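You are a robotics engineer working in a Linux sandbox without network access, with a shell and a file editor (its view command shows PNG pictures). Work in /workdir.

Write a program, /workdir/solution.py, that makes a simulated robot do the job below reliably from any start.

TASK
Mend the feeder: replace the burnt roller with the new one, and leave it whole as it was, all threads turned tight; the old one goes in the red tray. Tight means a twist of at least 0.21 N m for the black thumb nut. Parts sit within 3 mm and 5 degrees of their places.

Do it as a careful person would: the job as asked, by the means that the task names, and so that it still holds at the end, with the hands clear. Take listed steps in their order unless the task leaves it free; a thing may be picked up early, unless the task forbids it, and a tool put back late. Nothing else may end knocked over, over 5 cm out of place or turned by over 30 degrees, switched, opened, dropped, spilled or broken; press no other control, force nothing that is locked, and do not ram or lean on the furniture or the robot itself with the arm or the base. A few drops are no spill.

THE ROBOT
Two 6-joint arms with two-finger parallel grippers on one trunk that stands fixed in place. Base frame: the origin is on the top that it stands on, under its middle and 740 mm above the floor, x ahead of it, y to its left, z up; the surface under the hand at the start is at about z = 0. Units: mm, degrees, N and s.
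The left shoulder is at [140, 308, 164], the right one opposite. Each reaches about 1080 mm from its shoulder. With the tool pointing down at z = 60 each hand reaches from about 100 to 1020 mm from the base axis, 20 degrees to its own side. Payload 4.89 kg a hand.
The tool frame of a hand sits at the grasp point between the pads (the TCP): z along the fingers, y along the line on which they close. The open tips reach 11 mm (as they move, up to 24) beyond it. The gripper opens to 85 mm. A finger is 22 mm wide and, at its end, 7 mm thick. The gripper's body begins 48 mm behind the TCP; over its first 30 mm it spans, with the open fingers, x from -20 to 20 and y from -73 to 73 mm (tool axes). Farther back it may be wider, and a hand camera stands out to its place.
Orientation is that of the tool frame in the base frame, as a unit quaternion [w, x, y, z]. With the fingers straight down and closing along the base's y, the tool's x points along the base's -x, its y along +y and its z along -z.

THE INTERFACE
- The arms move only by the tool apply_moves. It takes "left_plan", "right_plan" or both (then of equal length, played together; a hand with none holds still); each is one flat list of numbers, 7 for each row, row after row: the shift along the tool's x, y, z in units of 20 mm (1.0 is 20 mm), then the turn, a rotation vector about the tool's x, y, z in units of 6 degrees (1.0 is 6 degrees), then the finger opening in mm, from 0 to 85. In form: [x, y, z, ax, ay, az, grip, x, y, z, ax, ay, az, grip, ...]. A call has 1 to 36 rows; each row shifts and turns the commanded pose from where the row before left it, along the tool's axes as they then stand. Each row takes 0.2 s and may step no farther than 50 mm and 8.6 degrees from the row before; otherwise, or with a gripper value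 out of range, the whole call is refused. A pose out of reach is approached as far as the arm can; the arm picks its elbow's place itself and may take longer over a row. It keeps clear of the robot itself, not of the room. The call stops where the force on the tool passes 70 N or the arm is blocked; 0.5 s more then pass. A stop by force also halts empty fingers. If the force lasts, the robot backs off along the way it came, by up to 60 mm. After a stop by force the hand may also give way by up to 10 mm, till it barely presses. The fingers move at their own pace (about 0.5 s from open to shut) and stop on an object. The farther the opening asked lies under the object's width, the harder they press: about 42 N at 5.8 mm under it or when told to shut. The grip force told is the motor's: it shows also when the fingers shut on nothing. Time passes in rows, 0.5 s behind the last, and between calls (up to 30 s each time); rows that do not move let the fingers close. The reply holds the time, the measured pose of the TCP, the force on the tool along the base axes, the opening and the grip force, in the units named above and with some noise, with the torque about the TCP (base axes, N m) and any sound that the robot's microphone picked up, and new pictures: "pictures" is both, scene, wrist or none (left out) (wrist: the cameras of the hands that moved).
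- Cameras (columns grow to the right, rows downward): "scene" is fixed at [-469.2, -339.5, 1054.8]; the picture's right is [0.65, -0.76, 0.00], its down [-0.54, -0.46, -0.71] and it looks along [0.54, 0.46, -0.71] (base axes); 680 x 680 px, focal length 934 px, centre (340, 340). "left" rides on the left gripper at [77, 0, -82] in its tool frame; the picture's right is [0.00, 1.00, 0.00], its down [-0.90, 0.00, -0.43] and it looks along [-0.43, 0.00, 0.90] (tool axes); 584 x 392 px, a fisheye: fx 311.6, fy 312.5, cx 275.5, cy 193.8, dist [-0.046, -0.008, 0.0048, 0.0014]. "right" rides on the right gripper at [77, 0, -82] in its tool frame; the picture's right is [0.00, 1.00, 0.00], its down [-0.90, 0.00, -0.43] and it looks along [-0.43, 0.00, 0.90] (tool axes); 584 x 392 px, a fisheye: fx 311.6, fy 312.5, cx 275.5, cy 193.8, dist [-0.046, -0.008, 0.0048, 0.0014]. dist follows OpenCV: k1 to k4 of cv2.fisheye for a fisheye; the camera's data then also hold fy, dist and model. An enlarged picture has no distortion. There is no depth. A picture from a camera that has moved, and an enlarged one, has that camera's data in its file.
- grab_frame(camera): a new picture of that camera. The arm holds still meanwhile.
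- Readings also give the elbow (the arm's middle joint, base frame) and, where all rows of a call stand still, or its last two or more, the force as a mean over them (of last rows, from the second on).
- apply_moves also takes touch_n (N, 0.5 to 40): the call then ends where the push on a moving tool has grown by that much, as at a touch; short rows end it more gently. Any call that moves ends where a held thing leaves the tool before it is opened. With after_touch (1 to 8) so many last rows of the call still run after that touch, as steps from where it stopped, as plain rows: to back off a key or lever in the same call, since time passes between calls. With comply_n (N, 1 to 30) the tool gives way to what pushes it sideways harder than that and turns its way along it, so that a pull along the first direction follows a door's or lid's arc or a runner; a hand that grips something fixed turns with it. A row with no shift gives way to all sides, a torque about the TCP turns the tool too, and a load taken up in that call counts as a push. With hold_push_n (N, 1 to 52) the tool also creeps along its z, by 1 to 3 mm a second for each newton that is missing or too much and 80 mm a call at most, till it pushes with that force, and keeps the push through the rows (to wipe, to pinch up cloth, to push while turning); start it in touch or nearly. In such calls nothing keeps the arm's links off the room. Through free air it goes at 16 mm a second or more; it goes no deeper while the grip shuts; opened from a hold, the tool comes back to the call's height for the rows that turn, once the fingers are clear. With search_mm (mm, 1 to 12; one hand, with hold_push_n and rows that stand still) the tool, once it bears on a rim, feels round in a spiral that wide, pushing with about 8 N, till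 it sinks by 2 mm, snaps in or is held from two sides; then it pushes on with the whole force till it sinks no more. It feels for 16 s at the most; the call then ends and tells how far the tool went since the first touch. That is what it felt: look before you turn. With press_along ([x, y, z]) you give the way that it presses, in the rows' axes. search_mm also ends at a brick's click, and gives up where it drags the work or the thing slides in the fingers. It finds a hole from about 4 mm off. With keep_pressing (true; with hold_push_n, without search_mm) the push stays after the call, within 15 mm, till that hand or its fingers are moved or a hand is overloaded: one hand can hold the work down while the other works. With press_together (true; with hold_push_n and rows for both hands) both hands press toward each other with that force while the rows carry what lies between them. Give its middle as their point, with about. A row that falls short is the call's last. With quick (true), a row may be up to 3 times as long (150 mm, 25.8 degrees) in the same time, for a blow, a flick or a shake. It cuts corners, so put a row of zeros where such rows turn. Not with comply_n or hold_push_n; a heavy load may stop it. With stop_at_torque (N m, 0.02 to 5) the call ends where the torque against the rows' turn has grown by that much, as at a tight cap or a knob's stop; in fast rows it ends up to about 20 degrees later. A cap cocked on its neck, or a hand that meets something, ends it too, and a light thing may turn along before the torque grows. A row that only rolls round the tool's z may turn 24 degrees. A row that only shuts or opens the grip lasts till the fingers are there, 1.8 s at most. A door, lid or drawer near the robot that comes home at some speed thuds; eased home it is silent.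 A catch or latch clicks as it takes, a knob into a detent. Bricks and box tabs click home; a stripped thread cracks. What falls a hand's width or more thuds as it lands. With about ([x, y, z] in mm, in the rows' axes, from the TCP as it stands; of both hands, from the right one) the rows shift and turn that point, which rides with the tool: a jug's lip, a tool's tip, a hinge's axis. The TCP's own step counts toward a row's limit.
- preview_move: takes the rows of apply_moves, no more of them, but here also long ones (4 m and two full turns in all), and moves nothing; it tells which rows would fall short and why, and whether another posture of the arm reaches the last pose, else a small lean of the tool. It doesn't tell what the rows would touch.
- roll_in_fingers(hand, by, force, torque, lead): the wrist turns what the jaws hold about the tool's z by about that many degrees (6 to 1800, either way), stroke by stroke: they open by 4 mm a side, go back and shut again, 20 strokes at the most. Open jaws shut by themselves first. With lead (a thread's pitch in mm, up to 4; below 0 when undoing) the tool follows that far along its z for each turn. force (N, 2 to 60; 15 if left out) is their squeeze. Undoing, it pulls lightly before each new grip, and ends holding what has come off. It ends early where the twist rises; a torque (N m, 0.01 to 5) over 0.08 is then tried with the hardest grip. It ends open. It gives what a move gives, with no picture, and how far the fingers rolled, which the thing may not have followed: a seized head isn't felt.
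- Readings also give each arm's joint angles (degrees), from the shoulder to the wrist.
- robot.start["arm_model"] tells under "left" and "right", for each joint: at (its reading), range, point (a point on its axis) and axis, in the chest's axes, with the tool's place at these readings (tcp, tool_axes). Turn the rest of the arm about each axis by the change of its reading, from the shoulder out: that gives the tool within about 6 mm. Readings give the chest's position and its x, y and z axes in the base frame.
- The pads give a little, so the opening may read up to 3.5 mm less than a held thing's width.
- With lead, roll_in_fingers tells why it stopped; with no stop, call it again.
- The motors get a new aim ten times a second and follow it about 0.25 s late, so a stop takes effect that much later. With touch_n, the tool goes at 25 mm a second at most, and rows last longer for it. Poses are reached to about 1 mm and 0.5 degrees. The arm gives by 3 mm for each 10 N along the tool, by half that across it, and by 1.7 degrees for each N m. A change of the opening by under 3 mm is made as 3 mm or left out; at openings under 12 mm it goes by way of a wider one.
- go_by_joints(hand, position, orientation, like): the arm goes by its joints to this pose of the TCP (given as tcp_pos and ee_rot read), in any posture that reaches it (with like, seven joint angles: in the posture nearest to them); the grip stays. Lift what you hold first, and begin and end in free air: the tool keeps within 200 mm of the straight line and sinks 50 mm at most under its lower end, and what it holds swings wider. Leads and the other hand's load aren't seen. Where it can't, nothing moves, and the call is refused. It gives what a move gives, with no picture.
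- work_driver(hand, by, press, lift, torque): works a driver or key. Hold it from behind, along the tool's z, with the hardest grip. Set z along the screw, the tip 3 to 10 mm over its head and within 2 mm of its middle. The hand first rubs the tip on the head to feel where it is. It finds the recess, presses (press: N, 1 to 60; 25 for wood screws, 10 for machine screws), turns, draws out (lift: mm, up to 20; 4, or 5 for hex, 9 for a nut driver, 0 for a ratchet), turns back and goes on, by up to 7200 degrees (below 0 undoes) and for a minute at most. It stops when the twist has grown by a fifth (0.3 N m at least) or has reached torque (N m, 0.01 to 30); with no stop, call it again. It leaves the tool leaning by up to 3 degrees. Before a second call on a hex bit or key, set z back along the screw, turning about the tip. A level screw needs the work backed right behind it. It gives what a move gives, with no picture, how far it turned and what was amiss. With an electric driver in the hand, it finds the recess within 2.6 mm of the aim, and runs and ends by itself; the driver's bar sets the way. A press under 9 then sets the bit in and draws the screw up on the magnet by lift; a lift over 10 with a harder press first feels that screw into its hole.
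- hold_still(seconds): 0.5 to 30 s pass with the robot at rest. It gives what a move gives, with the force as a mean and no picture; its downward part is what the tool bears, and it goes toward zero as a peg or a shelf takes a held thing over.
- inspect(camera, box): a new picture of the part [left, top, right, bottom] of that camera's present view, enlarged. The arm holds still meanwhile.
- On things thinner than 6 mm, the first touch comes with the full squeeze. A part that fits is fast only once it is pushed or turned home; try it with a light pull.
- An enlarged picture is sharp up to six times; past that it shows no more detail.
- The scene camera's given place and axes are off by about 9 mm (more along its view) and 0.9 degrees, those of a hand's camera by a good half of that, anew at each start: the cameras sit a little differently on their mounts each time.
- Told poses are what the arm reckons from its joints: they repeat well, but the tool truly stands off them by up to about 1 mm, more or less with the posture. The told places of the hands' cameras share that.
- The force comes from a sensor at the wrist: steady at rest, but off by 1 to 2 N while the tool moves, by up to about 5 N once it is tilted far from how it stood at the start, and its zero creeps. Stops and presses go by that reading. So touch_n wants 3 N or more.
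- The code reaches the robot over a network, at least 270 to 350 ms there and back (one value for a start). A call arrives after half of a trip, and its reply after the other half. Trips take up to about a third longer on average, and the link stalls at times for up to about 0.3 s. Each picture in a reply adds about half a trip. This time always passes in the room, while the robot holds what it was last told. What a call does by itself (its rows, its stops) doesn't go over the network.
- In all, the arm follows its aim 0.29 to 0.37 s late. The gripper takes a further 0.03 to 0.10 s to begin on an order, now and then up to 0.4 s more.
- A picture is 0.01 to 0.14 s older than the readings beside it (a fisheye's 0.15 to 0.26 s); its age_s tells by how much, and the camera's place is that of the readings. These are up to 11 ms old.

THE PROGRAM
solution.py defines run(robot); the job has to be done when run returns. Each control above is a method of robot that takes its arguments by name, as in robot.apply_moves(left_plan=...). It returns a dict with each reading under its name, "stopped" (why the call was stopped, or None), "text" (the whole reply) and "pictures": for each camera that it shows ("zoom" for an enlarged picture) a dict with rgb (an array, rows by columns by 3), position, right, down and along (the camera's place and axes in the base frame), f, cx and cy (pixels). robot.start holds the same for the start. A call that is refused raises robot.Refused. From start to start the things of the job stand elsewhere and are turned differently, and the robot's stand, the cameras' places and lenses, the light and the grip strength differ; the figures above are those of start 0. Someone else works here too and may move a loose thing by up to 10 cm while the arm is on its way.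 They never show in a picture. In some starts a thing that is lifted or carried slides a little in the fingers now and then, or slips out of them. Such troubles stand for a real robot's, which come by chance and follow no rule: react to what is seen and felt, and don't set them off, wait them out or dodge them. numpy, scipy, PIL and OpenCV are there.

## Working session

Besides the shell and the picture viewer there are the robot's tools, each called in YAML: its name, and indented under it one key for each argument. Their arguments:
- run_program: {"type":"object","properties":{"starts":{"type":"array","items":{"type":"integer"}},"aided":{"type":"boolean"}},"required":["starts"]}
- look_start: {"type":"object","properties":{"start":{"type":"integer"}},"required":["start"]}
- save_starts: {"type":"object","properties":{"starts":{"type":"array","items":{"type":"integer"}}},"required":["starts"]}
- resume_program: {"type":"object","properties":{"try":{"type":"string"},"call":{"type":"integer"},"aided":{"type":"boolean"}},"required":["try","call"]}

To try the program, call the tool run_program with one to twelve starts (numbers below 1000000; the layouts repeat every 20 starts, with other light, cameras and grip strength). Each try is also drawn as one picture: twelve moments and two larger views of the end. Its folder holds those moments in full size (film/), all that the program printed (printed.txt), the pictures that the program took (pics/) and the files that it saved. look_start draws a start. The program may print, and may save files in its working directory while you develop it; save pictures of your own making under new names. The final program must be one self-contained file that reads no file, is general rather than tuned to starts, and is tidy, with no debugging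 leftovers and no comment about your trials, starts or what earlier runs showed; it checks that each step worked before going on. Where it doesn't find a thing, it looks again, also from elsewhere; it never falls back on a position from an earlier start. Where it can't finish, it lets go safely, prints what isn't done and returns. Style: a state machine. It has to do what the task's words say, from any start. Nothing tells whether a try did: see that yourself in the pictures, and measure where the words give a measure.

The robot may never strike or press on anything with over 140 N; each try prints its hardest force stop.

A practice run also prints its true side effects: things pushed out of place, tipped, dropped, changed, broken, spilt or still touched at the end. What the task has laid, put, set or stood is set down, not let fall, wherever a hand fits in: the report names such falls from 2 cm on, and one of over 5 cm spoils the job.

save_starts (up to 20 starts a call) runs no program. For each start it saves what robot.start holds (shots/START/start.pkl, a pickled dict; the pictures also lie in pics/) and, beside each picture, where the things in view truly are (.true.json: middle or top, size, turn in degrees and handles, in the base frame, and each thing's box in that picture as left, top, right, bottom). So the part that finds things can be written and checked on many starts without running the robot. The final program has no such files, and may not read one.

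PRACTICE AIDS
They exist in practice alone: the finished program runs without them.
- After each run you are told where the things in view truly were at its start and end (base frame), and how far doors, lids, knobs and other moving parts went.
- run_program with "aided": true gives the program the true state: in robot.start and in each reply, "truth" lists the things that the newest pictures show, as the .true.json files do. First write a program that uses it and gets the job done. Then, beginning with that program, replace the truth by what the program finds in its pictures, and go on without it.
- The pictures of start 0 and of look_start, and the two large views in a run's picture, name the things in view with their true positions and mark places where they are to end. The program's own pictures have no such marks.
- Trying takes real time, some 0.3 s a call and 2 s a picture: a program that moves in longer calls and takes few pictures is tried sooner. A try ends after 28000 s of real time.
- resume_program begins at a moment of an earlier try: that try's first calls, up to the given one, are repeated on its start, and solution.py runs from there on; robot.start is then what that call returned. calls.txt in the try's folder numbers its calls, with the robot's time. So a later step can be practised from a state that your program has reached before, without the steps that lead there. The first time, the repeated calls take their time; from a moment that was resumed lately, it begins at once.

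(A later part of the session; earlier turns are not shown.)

View /workdir/v/b.png

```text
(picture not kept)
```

View /workdir/v/a.png

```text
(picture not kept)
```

```bash
cd /workdir && cat src/2_parts.py src/3_vision.py
```

```text
# ---------------------------------------------------------------- the things

class Kind:
    """The look of a thing, as convex solids in a frame that sits in the middle of its foot.

    period is the turn after which it looks the same (0 if it is round), tips the height over
    its foot at which the finger tips hold it, and holes the rims that show in its top or foot.
    A drab thing is told from its background by contrast as much as by colour.
    """

    def __init__(self, name, colour, solids, period=0, tips=2.0, holes=(), drab=0.0, either_way_up=False):
        self.name, self.colour, self.solids, self.period = name, colour, solids, period
        self.tips, self.holes, self.drab, self.either_way_up = tips, holes, drab, either_way_up
        self.length, self.width, self.height = np.ptp(np.vstack(solids), axis=0)
        self.long = period == 180
        self.opening = self.width + 16
        self.middle = shift(z=self.height / 2)

    def at(self, pose):
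        return [apply(pose, solid) for solid in self.solids]

    def across(self, grip):
        """How wide it is between the fingers, given its pose in the tool's frame."""
        return self.height if by_its_ends(grip) else self.width


def by_its_ends(grip):
    return abs(grip[1, 2]) > 0.7


STUD, STUD_TOP = 92.0, 106.0      # the feeder's studs: how far from its middle, and how high
SHAFT, SHAFT_TOP = 22.25, 98.0    # the rollers' shafts
PLATE_TOP, TRAY_FLOOR = 18.0, 4.0
PITCH = 1.25
TIGHT = 0.30                      # N m; well over what is asked, well under what the thread bears

NUT = Kind("thumb nut", "black",
           [drum(13.6, (4, 18), sides=24)]
           + [drum(4.5, (4, 18), (10.5 * math.cos(a), 10.5 * math.sin(a)), 24)
              for a in (np.arange(8) + 0.5) * np.pi / 4]
           + [drum(7.3, (0, 4), sides=16)], period=45, tips=3.3, drab=0.3,
           holes=[drum(4.2, (18,)), drum(4.2, (0,)), drum(7.3, (0,))])
GUARD = Kind("guard", "orange",
             [block((side * 43, side * 108), (-22, 22), (0, 3)) for side in (-1, 1)]
             + [block((side * 43, side * 46), (-22, 22), (0, 24)) for side in (-1, 1)]
             + [block((-46, 46), (-22, 22), (21, 24))], period=180, tips=8.0,
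             holes=[drum(4.5, (3,), (u, 0)) for u in (-STUD, STUD)])
CAP = Kind("cap", "blue", [np.vstack([drum(11, (0, 10)), drum(10.5, (14,))])], drab=0.3,
           holes=[drum(5, (0,))])
BAR = Kind("bridge bar", "grey", [block((-108, 108), (-17, 17), (0, 10))], period=180, tips=2.5, drab=0.4,
           holes=[drum(r, (10,), (side * u, 0)) for r, u in ((4.5, STUD), (5.5, SHAFT)) for side in (-1, 1)])
COLLAR = Kind("collar", "brass", [drum(12, (0, 12))], drab=0.3, either_way_up=True)
OLD_ROLLER, NEW_ROLLER = (
    Kind(name, colour, [drum(21.5, (0.5, 47.5)), drum(5, (0, 48), sides=8)], tips=26.0,
         holes=[drum(11, (48,)), drum(11, (0,))], drab=drab, either_way_up=True)
    for name, colour, drab in (("burnt roller", "brown", 0.5), ("new roller", "tan", 0.0)))
TRAY = Kind("red tray", "red",
            [np.vstack([drum(radius, (z,), (x, y), 16) for radius, z in ((10, 0), (13.5, 33))
                        for x in (-52, 52) for y in (-38, 38)])], period=180)
FEEDER = Kind("feeder", "grey", [block((-125, 125), (-55, 55), (0, PLATE_TOP)),
                                 block((-108, 108), (-23, 23), (PLATE_TOP, 112))], period=180)
LEAFLET = Kind("leaflet", "white",
               [np.vstack([block((-210, 210), (-96.5, 96.5), (0,)), block((-210, 210), (40,), (265,))])],
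               period=360)
WALL = Kind("wall", "white", [block((-2000, 2000), (0, 200), (-700, 2000))], period=360)


class Place(Enum):
    FEEDER = "on the feeder"
    TABLE = "on the table"
    TRAY = "in the red tray"
    HAND = "in the hand"
    AWKWARD = "lying awkwardly"
    LOST = "somewhere else"
    ROOM = "part of the room"


class Thing:
    """One thing: where it was last seen, and its home on the feeder if it has one."""

    def __init__(self, kind, place=Place.TABLE):
        self.kind, self.place = kind, place
        self.pose = self.home = None
        self.fast = False
        self.tilts = None    # the tilts of the tool that it has to be taken with, if not just any

    def solids(self):
        return self.kind.at(self.pose)


# -------------------------------------------------------------------- vision

TABLE_TINT = np.array([-0.15, -0.10])    # log(red / green) and log(blue / green) of the table top


def ramp(values, zero, one):
    return np.clip((values - zero) / (one - zero), 0, 1)


class Lens:
    """What has been learnt about one camera: its colour cast and how it sits on its mount."""

    def __init__(self):
        self.gains = None
        self.mount = np.eye(4)

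    def balance(self, rgb):
        """Takes the colour cast from the green table top, which fills much of a wide view."""
        log = np.log(cv2.GaussianBlur(rgb, (0, 0), 2).astype(np.float32) + 4)
        tint = log[..., ::2] - log[..., 1:2]
        green = (tint.sum(2) < -0.12) & (tint.max(2) < 0.03) & (log[..., 1] > 3.7)
        if green.mean() > 0.03:
            red, blue = np.exp(TABLE_TINT - np.median(tint[green], 0))
            self.gains = np.float32([red, 1, blue])


class View:
    """A picture together with the place of its camera and of the fingers in it."""

    def __init__(self, picture, lens, tool=None, gap=85.0):
        self.lens, self.tool, self.gap = lens, tool, gap
        self.raw = picture["rgb"]
        self.height, self.width = self.raw.shape[:2]
        self.focal = np.array([picture["f"], picture.get("fy", picture["f"])], float)
        self.centre = np.array([picture["cx"], picture["cy"]], float) - 0.5
        self.bend = picture.get("dist")
        self.told = shift(*picture["position"])
        axes = np.array([picture[k] for k in ("right", "down", "along")], float).T
        self.told[:3, :3] = Rotation.from_matrix(axes).as_matrix()
        if lens.gains is None:
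            lens.balance(self.raw)
        self.cache = {}

    @property
    def pose(self):
        return self.told @ self.lens.mount

    def shrink(self, factor):
        size = round(self.width * factor), round(self.height * factor)
        factor = np.divide(size, (self.width, self.height))
        self.raw, (self.width, self.height) = cv2.resize(self.raw, size, interpolation=cv2.INTER_AREA), size
        self.focal, self.centre = self.focal * factor, (self.centre + 0.5) * factor - 0.5

    def moved(self, tool):
        """The same camera, with no picture of its own, for another pose of the tool."""
        view = copy.copy(self)
        view.told, view.tool = tool @ inverse(self.tool) @ self.told, tool
        return view

    def flat(self, points):
        """Points as an ideal pinhole camera of focal length 1 sees them."""
        local = apply(inverse(self.pose), points)
        return local[..., :2] / np.maximum(local[..., 2:], 1e-3)

    def pixels(self, points):
        flat = self.flat(points)
        if self.bend is not None:
            radius = np.linalg.norm(flat, axis=-1, keepdims=True) + 1e-9
            flat = flat * self.bent(np.arctan(radius)) / radius
        return flat * self.focal + self.centre

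    def bent(self, angle):
        return angle * np.polyval([*self.bend[::-1], 1], angle ** 2)

    def on_level(self, pixels, z):
        """Where the rays through these pixels meet the level z; far off if they never do."""
        flat = (np.asarray(pixels, float) - self.centre) / self.focal
        if self.bend is not None:
            radius = np.linalg.norm(flat, axis=-1, keepdims=True) + 1e-9
            angles = np.linspace(0, 1.4, 300)
            flat = flat * np.tan(np.interp(radius, self.bent(angles), angles)) / radius
        rays = np.concatenate([flat, np.ones_like(flat[..., :1])], -1) @ self.pose[:3, :3].T
        eye = self.pose[:3, 3]
        return eye + rays * ((z - eye[2]) / np.minimum(rays[..., 2:], -1e-3))

    def within(self, pixels, border=2):
        x, y = pixels[..., 0], pixels[..., 1]
        inside = (x > border) & (y > border) & (x < self.width - 1 - border) & (y < self.height - 1 - border)
        if self.bend is not None:
            inside &= np.linalg.norm((pixels - self.centre) / self.focal, axis=-1) < 0.93
        return inside

    def scale(self, point):
        """Pixels per mm at that point."""
        return self.focal[0] / np.linalg.norm(np.asarray(point) - self.pose[:3, 3])

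    def sample(self, image, pixels):
        pixels = np.clip(pixels, -1e4, 1e4).astype(np.float32)
        return cv2.remap(image, pixels[..., 0], pixels[..., 1], cv2.INTER_LINEAR,
                         borderMode=cv2.BORDER_REPLICATE)

    def fingers(self):
        return [] if self.tool is None else [apply(self.tool, s) for s in finger_solids(self.gap)]

    def in_front(self, solids):
        """The parts of these convex solids that lie before the camera."""
        for solid in solids:
            depth = apply(inverse(self.pose), solid)[:, 2] - 10
            front = depth > 0
            if front.any():
                share = (depth[front, None] / (depth[front, None] - depth[~front]))[..., None]
                cuts = solid[front, None] * (1 - share) + solid[~front] * share
                yield np.vstack([solid[front], cuts.reshape(-1, 3)])

    def cover(self, solids):
        """The pixels that these convex solids would cover."""
        mask = np.zeros((self.height, self.width), np.uint8)
        for solid in self.in_front(solids):
            corners = solid[hull_of(self.flat(solid))[0]]
            rim = np.linspace(corners, np.roll(corners, -1, 0), 16, endpoint=False, axis=1)
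            cv2.fillPoly(mask, [np.int32(np.clip(self.pixels(rim.reshape(-1, 3)), -3e4, 3e4) * 8)], 1, shift=3)
        return mask > 0

    def clear(self):
        """The pixels that show the room rather than the fingers or the lens's rim."""
        if "clear" not in self.cache:
            grid = np.stack(np.meshgrid(np.arange(self.width), np.arange(self.height)), -1)
            self.cache["clear"] = self.within(grid, 0) & ~self.cover(self.fingers())
        return self.cache["clear"]

    def rgb(self):
        if "rgb" not in self.cache:
            gains = 1 if self.lens.gains is None else self.lens.gains
            self.cache["rgb"] = cv2.GaussianBlur(self.raw.astype(np.float32) * gains, (0, 0), 1.0)
        return self.cache["rgb"]

    def colour(self, name):
        """From 0 to 1 for each pixel: how well it fits the named colour."""
        if name not in self.cache:
            hue, purity, light = cv2.split(cv2.cvtColor(self.rgb(), cv2.COLOR_RGB2HSV))
            purity = purity * light / (light + 6)

            def near(middle, half, least):
                off = np.abs(wrap(hue - middle))
                return ramp(off, half * 1.2 + 1, half * 0.8 - 1) * ramp(purity, least * 0.7, least * 1.3)

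            green = near(135, 50, 0.07) * ramp(purity, 0.5, 0.4)
            usual = np.median(light[green > 0.5]) if (green > 0.5).mean() > 0.01 else np.percentile(light, 70)
            makers = {
                "green": lambda: green,
                "orange": lambda: near(20, 11, 0.30) * ramp(light / usual, 0.35, 0.55),
                "tan": lambda: near(31, 13, 0.25),
                "brown": lambda: near(20, 25, 0.16) * ramp(light / usual, 1.0, 0.8),
                "brass": lambda: near(46, 17, 0.42),
                "blue": lambda: near(210, 22, 0.35),
                "red": lambda: near(358, 12, 0.28),
                "black": lambda: ramp(light / usual, 0.72, 0.45) * ramp(purity * light / usual, 0.2, 0.12)
                * (1 - green * ramp(light / usual, 0.2, 0.35)),
                "grey": lambda: (1 - green) * ramp(purity, 0.36, 0.24) * ramp(light / usual, 0.3, 0.5),
                "white": lambda: (1 - green) * ramp(purity, 0.25, 0.17) * ramp(light / usual, 0.8, 1.0),
            }
            self.cache[name] = np.float32(makers[name]())
        return self.cache[name]


def hull_of(flat):
    """The corners of the convex hull, in order, and the outward normals of its sides."""
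    order = cv2.convexHull(np.float32(flat), returnPoints=False)[:, 0]
    sides = np.roll(flat[order], -1, 0) - flat[order]
    normals = np.c_[sides[:, 1], -sides[:, 0]] / (np.linalg.norm(sides, axis=1, keepdims=True) + 1e-12)
    if normals[0] @ (flat[order].mean(0) - flat[order[0]]) > 0:
        normals = -normals
    return order, normals


def outline(view, kind, pose, blockers):
    """Points on a thing's visible rims, their outward normals in the picture, and which lie on holes."""
    solids, count = kind.at(pose), len(kind.solids)
    eye = apply(inverse(pose), view.pose[:3, 3])
    rims = solids + [apply(pose, hole) for hole in kind.holes
                     if (eye[2] - hole[0, 2]) * (1 if hole[0, 2] else -1) > 0.2 * np.linalg.norm(eye)]
    shapes = [view.flat(solid) for solid in [*rims, *view.in_front(blockers)]]
    hulls = [hull_of(flat) for flat in shapes]
    step = 4 / view.focal[0]
    points, sides, owners = [], [], []
    for index, rim in enumerate(rims):
        order, normals = hulls[index]
        ring = np.append(order, order[0])
        along = np.append(0, np.cumsum(np.linalg.norm(np.diff(shapes[index][ring], axis=0), axis=1)))
        marks = np.arange(min(step, along[-1]) / 2, along[-1], max(step, along[-1] / 400))
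        side = np.searchsorted(along, marks) - 1
        share = ((marks - along[side]) / (along[side + 1] - along[side]))[:, None]
        points.append(rim[ring[side]] * (1 - share) + rim[ring[side + 1]] * share)
        sides.append(rim[ring[side + 1]] - rim[ring[side]])
        owners.append(np.c_[np.full(len(side), index), normals[side]])
    points, sides, owners = np.vstack(points), np.vstack(sides), np.vstack(owners)
    flat, pixels, on_hole = view.flat(points), view.pixels(points), owners[:, 0] >= count
    keep = view.within(pixels, 5)
    for index, (order, normals) in enumerate(hulls):
        outside = (flat @ normals.T - (shapes[index][order] * normals).sum(1)).max(1)
        if index < count:
            keep &= (owners[:, 0] == index) | on_hole | (outside > 0.02 * step)
        elif index >= len(rims):
            keep &= outside > 1.2 * step
    tangent = view.pixels(points + 0.1 * sides / np.linalg.norm(sides, axis=1, keepdims=True)) - pixels
    normals = np.c_[tangent[:, 1], -tangent[:, 0]] / (np.linalg.norm(tangent, axis=1, keepdims=True) + 1e-12)
    normals *= np.sign((normals * owners[:, 1:]).sum(1, keepdims=True))
    return points[keep], normals[keep], on_hole[keep]


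def find_edges(view, colour, drab, pixels, normals, reach):
    """How far along each normal the colour ends, in pixels, and how clearly (0 to 1)."""
    offsets = np.arange(-math.ceil(reach) - 4, math.ceil(reach) + 5.0)
    probes = pixels[:, None] + offsets[:, None] * normals[:, None]
    member, rgb = view.sample(view.colour(colour), probes), view.sample(view.rgb(), probes)
    ends = np.maximum(member[:, :-8], member[:, 1:-7]) - np.minimum(member[:, 8:], member[:, 7:-1])
    ends = np.clip(ends, drab[:, None], 1)
    slope = np.linalg.norm(rgb[:, 2:] - rgb[:, :-2], axis=2)
    score = ends * np.sqrt(slope[:, 3:-3]) * np.exp(-0.5 * (offsets[4:-4] / reach) ** 2)
    row, best = np.arange(len(pixels)), score.argmax(1)
    peak = best + 3
    for _ in range(2):
        peak = peak + np.stack([slope[row, peak + k] for k in (-1, 0, 1)]).argmax(0) - 1
    before, top, after = (slope[row, peak + k] for k in (-1, 0, 1))
    fine = np.clip(0.5 * (before - after) / np.minimum(before - 2 * top + after, -1e-6), -0.5, 0.5)
    return offsets[peak + 1] + fine, ramp(ends[row, best], 0.1, 0.45) * ramp(top, 2.5, 7)


def fit(kind, pose, views, doubt, reaches, blockers=(), mount_doubt=(0,) * 6):
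    """Lays a thing's outline on the pictures; returns its pose and how well that is supported.

    The support is the share of the rim that agrees, along or across the thing, whichever is less.
    doubt tells how far the pose may be off in its own six axes, and reaches how far from the
    outline each round looks for edges. With mount_doubt, the camera's seat is corrected as well.
    """
    lens = views[0].lens
    sigma = np.array([*doubt, *mount_doubt], float)
    free = np.flatnonzero(sigma)
    first_mount, state, support = lens.mount, np.zeros(12), 0.0

    def misses(trial):
        lens.mount = nudged(first_mount, trial[6:])
        placed = nudged(pose, trial[:6])
        return np.concatenate([((view.pixels(apply(placed, points)) - found) * normals).sum(1) / scale
                               for view, points, normals, found, scale, _ in rims])

    for reach in reaches:
        placed, rims = nudged(pose, state[:6]), []
        for view in views:
            points, normals, on_hole = outline(view, kind, placed, view.fingers() + list(blockers))
            if len(points) > 8:
                pixels, scale = view.pixels(points), view.scale(placed[:3, 3])
                off, clarity = find_edges(view, kind.colour, np.where(on_hole, 1, kind.drab),
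                                          pixels, normals, max(2, reach * scale))
                rims.append((view, apply(inverse(placed), points), normals,
                             pixels + off[:, None] * normals, scale, clarity))
        if not rims:
            return placed, 0.0
        clarity = np.concatenate([rim[5] for rim in rims])
        grain = np.concatenate([np.full(len(rim[5]), max(reach * 0.35, 0.7 / rim[4])) for rim in rims])
        miss = misses(state)
        slopes = np.stack([(misses(state + 0.01 * np.eye(12)[k]) - miss) / 0.01 for k in free], 1)
        step = np.zeros(len(free))
        for _ in range(6):
            weight = 0.2 * clarity / grain ** 2 / (1 + ((miss + slopes @ step) / grain) ** 2 / 2) ** 2
            step = -np.linalg.solve(slopes.T @ (slopes * weight[:, None]) + np.diag(sigma[free] ** -2),
                                    slopes.T @ (weight * miss) + state[free] / sigma[free] ** 2)
        state[free] += step
        agrees, telling = (np.abs(misses(state)) < 2 * grain + 0.3) & (clarity > 0.3), slopes[:, :2] ** 2
        support = float((agrees @ telling / (telling.sum(0) + 1)).min())
    return nudged(pose, state[:6]), support


def fit_standing(kind, pose, view, blockers, doubt=10.0):
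    """Fits a thing that rests at a known height, so that only its place and its turn are open."""
    reaches = [reach for reach in (12, 9, 6, 4, 2.5) if reach <= doubt] + ([2.5] if kind is TRAY else [1.5, 1, 0.7])
    sigma = (doubt, doubt, 0, 0, 0, 10 if kind.period else 0)
    seeds = (0, -15, 15) if kind is NUT else (0,)
    return max((fit(kind, pose @ turn(z=seed), [view], sigma, reaches, blockers) for seed in seeds),
               key=lambda result: result[1])


def fit_fallen(kind, guess, views):
    """Fits a part that may lie any way up; of poses that agree, one that shows more or lies flat wins."""
    def evidence(result):
        pose, support = result
        shown = sum(len(outline(view, kind, pose, view.fingers())[0]) for view in views)
        return (2 * support - 1) * shown * (1 - 0.25 * abs(math.sin(math.radians(2 * lean_of(pose)))))

    ways = [turn()] + [turn(y=8 * side) for side in (-1, 1)]
    if not kind.long:
        ways = [turn(y=lean) @ turn(z=yaw) for lean in (0, 180) for yaw in range(0, kind.period or 1, 15)]
        ways += [turn(z=yaw) @ turn(y=lean) for lean in (45, 90, 135) for yaw in range(0, 360, 45)]
    spin = 15 if kind.period else 0
    rough = [fit(kind, guess @ kind.middle @ way @ inverse(kind.middle), views, (8, 8, 8, 15, 15, spin),
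                 (8, 6, 4, 3, 2)) for way in ways]
    fine = [fit(kind, pose, views, (2, 2, 2, 8, 8, spin), (2, 1.2, 0.8))
            for pose, _ in sorted(rough, key=evidence)[-8:]]
    upright = fit(kind, guess, views, (8, 8, 8, 0, 0, spin), (8, 6, 4, 3, 2, 1.2, 0.8))
    pose, support = max([*fine, upright], key=evidence)
    if kind.either_way_up and lean_of(pose) > 90:
        pose = pose @ kind.middle @ turn(y=180) @ inverse(kind.middle)
    return pose, support


def stands_out(kind, view, points):
    """From 0 to 1 for each point: whether the view shows a lump of this kind's size and colour there."""
    pixels = view.pixels(points)
    scales = view.focal[0] / np.linalg.norm(points - view.pose[:3, 3], axis=1)
    spokes = scales[:, None, None] * drum(kind.width / 2, (0,), sides=16)[:, :2]
    inner, outer = pixels[:, None] + 0.7 * spokes, pixels[:, None] + 1.35 * spokes
    member, log = view.colour(kind.colour), np.log(view.rgb() + 10)
    fitting = np.float32(np.maximum(member, 1.3 * kind.drab * (1 - view.colour("green"))) * view.clear())
    contrast = ramp(np.linalg.norm(view.sample(log, inner) - view.sample(log, outer), axis=2), 0.04, 0.25)
    sides = view.sample(fitting, inner) * contrast * (1 - 0.4 * view.sample(member, outer))
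    return np.minimum(sides[:, :8], sides[:, 8:]).mean(1) * view.within(pixels)


def find(kind, view, blockers, level=0.0):
    """Every place where a thing of this kind seems to stand in a wide view, as (score, pose)."""
    seen = view.clear() & ~view.cover(blockers)
    mask = cv2.morphologyEx(np.uint8((view.colour(kind.colour) > 0.5) & seen), cv2.MORPH_CLOSE, np.ones((3, 3)))
    for contour in cv2.findContours(mask, cv2.RETR_EXTERNAL, cv2.CHAIN_APPROX_NONE)[0]:
        if cv2.contourArea(contour) < 20:
            continue
        blob = cv2.drawContours(np.zeros_like(mask), [contour], 0, 1, cv2.FILLED) > 0
        ground = view.on_level(contour[:, 0], level + 0.6 * kind.height)
        (x, y), (length, width), angle = cv2.minAreaRect(np.float32(ground[:, :2]))
        pose = shift(x, y, level) @ turn(z=angle if length >= width else angle + 90)
        if math.hypot(x, y) < 1100 and 0.3 < blob.sum() / (view.cover(kind.at(pose)).sum() + 1) < 1.8:
            pose, support = fit_standing(kind, pose, view, blockers, 12)
            shape = view.cover(kind.at(pose))
            around = (cv2.dilate(np.uint8(shape), np.ones((15, 15))) > 0) & ~shape & seen
            on_table = 1 if level else ramp(view.colour("green")[around].sum() / (around.sum() + 1), 0.15, 0.5)
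            yield support * on_table * (shape & blob).sum() / (shape | blob).sum(), pose


def find_leaflet(views, feeder):
    """Tries the leaflet's face at every place behind the feeder; None if it fits nowhere."""
    def face(across, up):
        return np.array([(x, -96.5 + 0.457 * s, max(0.0, 0.889 * s)) for x in across for s in up])

    inner = np.vstack([face(range(-195, 196, 65), (12, 100, 200)), face((-195, 195), (50, 150))])
    outer = np.vstack([face(range(-195, 196, 65), (-30,)), face((-228, 228), (12, 50, 100, 150))])
    places = apply(feeder, [(u, v, 0) for u in range(-400, 401, 12) for v in range(150, 560, 12)])
    best = (0.4 * len(inner), None)
    for yaw in heading(feeder) + np.arange(-60, 61, 4):
        score = np.zeros(len(places))
        for view in views:
            sheet = np.float32(view.clear()) * (view.colour("white") - view.colour("green"))
            sheet = cv2.copyMakeBorder(sheet[1:-1, 1:-1], 1, 1, 1, 1, cv2.BORDER_CONSTANT)
            for sign, points in ((1, inner), (-1, outer)):
                pixels = view.pixels(places[:, None] + apply(turn(z=yaw), points))
                score += sign * view.sample(sheet, pixels).sum(1)
        if score.max() > best[0]:
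            best = (score.max(), shift(*places[score.argmax()]) @ turn(z=yaw))
    return best[1]


class Table:
    """A map of where bare table top has been seen."""

    CELL = 10.0
    CORNER = np.array([-500.0, -1200.0])

    def __init__(self):
        x, y = np.meshgrid(np.arange(170), np.arange(240), indexing="ij")
        self.cells = np.dstack([x * self.CELL + self.CORNER[0], y * self.CELL + self.CORNER[1], 0 * x])
        self.bare = np.zeros(x.shape, bool)

    def read(self, view, blockers=()):
        """Which cells the view shows, and which of them are green."""
        pixels = view.pixels(self.cells)
        shown = view.sample(np.float32(view.clear() & ~view.cover(blockers)), pixels) > 0.99
        shown &= view.within(pixels) & (np.linalg.norm(view.flat(self.cells), axis=-1) < 1.8)
        return shown, shown & (view.sample(cv2.GaussianBlur(view.colour("green"), (0, 0), 1.5), pixels) > 0.5)

    def add(self, view):
        self.bare |= self.read(view)[1]

    def room_at(self, points):
        """How far the bare top reaches round each point."""
        tidy = cv2.medianBlur(np.uint8(self.bare), 3)
        room = cv2.distanceTransform(np.pad(tidy[1:-1, 1:-1], 1), cv2.DIST_L2, 5) * self.CELL
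        index = np.int32(np.round((np.asarray(points)[..., :2] - self.CORNER) / self.CELL))
        return room[np.clip(index[..., 0], 0, room.shape[0] - 1), np.clip(index[..., 1], 0, room.shape[1] - 1)]
```

```bash
cd /workdir; ls; cat build.py; wc -l mock.py; sed -n 1,200p mock.py
```

```text
__pycache__
build.py
dev.py
devtail.py
e1.py
e2.py
e3.py
ed.py
ev.py
exp_drop.py
exp_drop2.py
exp_log.py
exp_resume.py
exp_roll.py
exp_strip.py
exp_thread.py
keep_final_v1.py
keep_final_v2.py
keep_final_v3.py
keep_final_v4.py
keep_final_v5.py
keep_final_v6.py
mock.py
mont.py
pics
runs
shots
solution.py
src
src_v2
src_v3
src_v4
src_v5
src_v7
src_v8
start0
t1.py
t10.py
t11.py
t12.py
t13.py
t14.py
t15.py
t16.py
t17.py
t18.py
t19.py
t2.py
t20.py
t21.py
t22.py
t23.py
t24.py
t25.py
t26.py
t27.py
t28.py
t29.py
t3.py
t30.py
t31.py
t32.py
t33.py
t34.py
t35.py
t36.py
t37.py
t38.py
t4.py
t5.py
t6.py
t7.py
t8.py
t9.py
t_top.py
v
xlib.py
import glob,sys
src=''.join(open(f).read() for f in sorted(glob.glob('/workdir/src/*.py')))
if 'final' not in sys.argv: src+=open('/workdir/devtail.py').read()
for a in sys.argv[1:]:
    if a.startswith('exp_'): src+=open('/workdir/'+a).read()
compile(src,'solution.py','exec'); open('/workdir/solution.py','w').write(src); print(len(src.split('\n')),'lines')
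47 mock.py
from dev import *
import time,sys
m=module()
TRAYS={4:(270,-355,-70),7:(400,-470,-45),15:(150,-130,-70),16:(150,-110,-70),18:(215,-305,-50),19:(270,-300,-80)}
class Fake:
    class Refused(Exception): pass
    def __init__(s,k):
        s.start=pickle.load(open(f'shots/{k}/start.pkl','rb')); s.st=dict(s.start); s.t=0; s.job=None; s.P={}
        for h in('left','right'):
            w,x,y,z=s.st[h+'_ee_rot']; T=m.shift(*s.st[h+'_tcp_pos']); T[:3,:3]=m.Rotation.from_quat([x,y,z,w]).as_matrix(); s.P[h]=T
    def preview_move(s,**k): return {'text':'every row is in reach'}
    def apply_moves(s,**k):
        h='left' if 'left_plan' in k else 'right'; rows=np.array(k[h+'_plan']).reshape(-1,7); T=s.P[h]; assert len(rows)<=36
        who=[f.f_code.co_name for f in frames()]; stop=None
        for r in rows:
            assert np.linalg.norm(r[:3])*20<=50 and (np.linalg.norm(r[3:6])*6<=8.6 or (abs(r[5])*6<=24 and np.abs(r[[0,1,3,4]]).max()<1e-3)),(r,who)
            T=m.nudged(T,r[:6]*[20,20,20,6,6,6]); st=m.posture(1 if h=='left' else -1,T); assert st,(T,who); b=m.carried(m.inverse(s.F),m.arm_balls(st)); s.far=max(s.far,(b[:,1]+b[:,3]).max())
        if k.get('touch_n')==4: T=m.raised(T,5); stop='touch'
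        if 'thread_on' in who and k.get('touch_n') in(5,7): T=m.raised(T,4); stop='touch'
        if k.get('touch_n')==33: T=m.raised(T,22); stop='touch'
        s.P[h]=T; s.t+=1+.2*len(rows); q=m.Rotation.from_matrix(T[:3,:3]).as_quat(); g=rows[-1,6]
        if s.job.steps and g==0: g=s.job.part.kind.width
        s.st.update({h+'_tcp_pos':list(T[:3,3]),h+'_ee_rot':[q[3],*q[:3]],h+'_finger_gap':g,'stopped':stop,h+'_torque':[0,0,.4 if 'stop_at_torque' in k and T[2,3]<118.6 else 0]})
        return s.st
def frames():
    f=sys._getframe()
    while f: yield f; f=f.f_back
def test(k):
    R=Fake(k); J=m.Job(R); R.job=J; T=truth(k); c,y=feeder(k); said=[]
    m.print=lambda *a: said.append(' '.join(map(str,a)))
    P=lambda t:m.shift(*t['centre'][:2])@m.turn(z=t['yaw'])
    F=m.shift(*c)@m.turn(z=y); tray=P(T['red tray']) if 'red tray' in T else m.shift(*TRAYS[k][:2])@m.turn(z=TRAYS[k][2])
    R.F=F; R.far=0; loc=m.apply(m.inverse(F),J.table.cells); bare=(abs(loc[...,0])<700)&(loc[...,1]>-330)&(loc[...,1]<300)
    for b in((0,0,90),(60,420,110),(60,-420,110)): bare&=np.hypot(J.table.cells[...,0]-b[0],J.table.cells[...,1]-b[1])>b[2]
    J.table.bare=bare
    m.find=lambda *a:[(1,m.raised(F,88))]; m.find_leaflet=lambda *a:P(T['leaflet']); m.fit=lambda kind,pose,*a:(pose,1)
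    J.look_round=lambda h:J.views.append(0); J.confirm=J.sits_on_pins=lambda *a:True; J.is_still_there=lambda *a:True; J.has_slid=lambda *a:False; J.looks_bare=lambda *a:True; m.Hand.zoom=lambda *a:None
    def spot(t,v): t.pose=tray if t is J.tray else P(T['new roller']); return True
    J.spot=spot
    def ident():
        J.old.pose=J.old.home=F@m.shift(22.25,0,18); J.collar.pose=J.collar.home=m.raised(J.old.pose,48); return m.State.NEXT
    J.identify=ident; parks=[]; sd=J.set_down
    def set_down(tool,place): parks.append(f"{J.hand.load.kind.name.split()[-1]}{np.int32(m.apply(m.inverse(F),tool[:3,3])[:2]).tolist()}"+(f'tilt{180-m.lean_of(tool):.0f}' if m.lean_of(tool)<178 else '')); sd(tool,place)
    J.set_down=set_down
    t=time.time(); J.run()
    print(k,f'{R.t:.0f}s cpu {time.time()-t:.0f}s',f'wall {m.apply(m.inverse(F),J.wall.pose[:3,3])[1]:.0f} arm {R.far:.0f} rest {np.int32(J.hand.other.aim[:2,3])}',' '.join(parks).replace(', ',','),[s for s in said if not s.startswith('The') or 'grip' in s][:4],sep=" ")
for k in (map(int,sys.argv[1:]) if len(sys.argv)>1 else range(20)): test(k)
```

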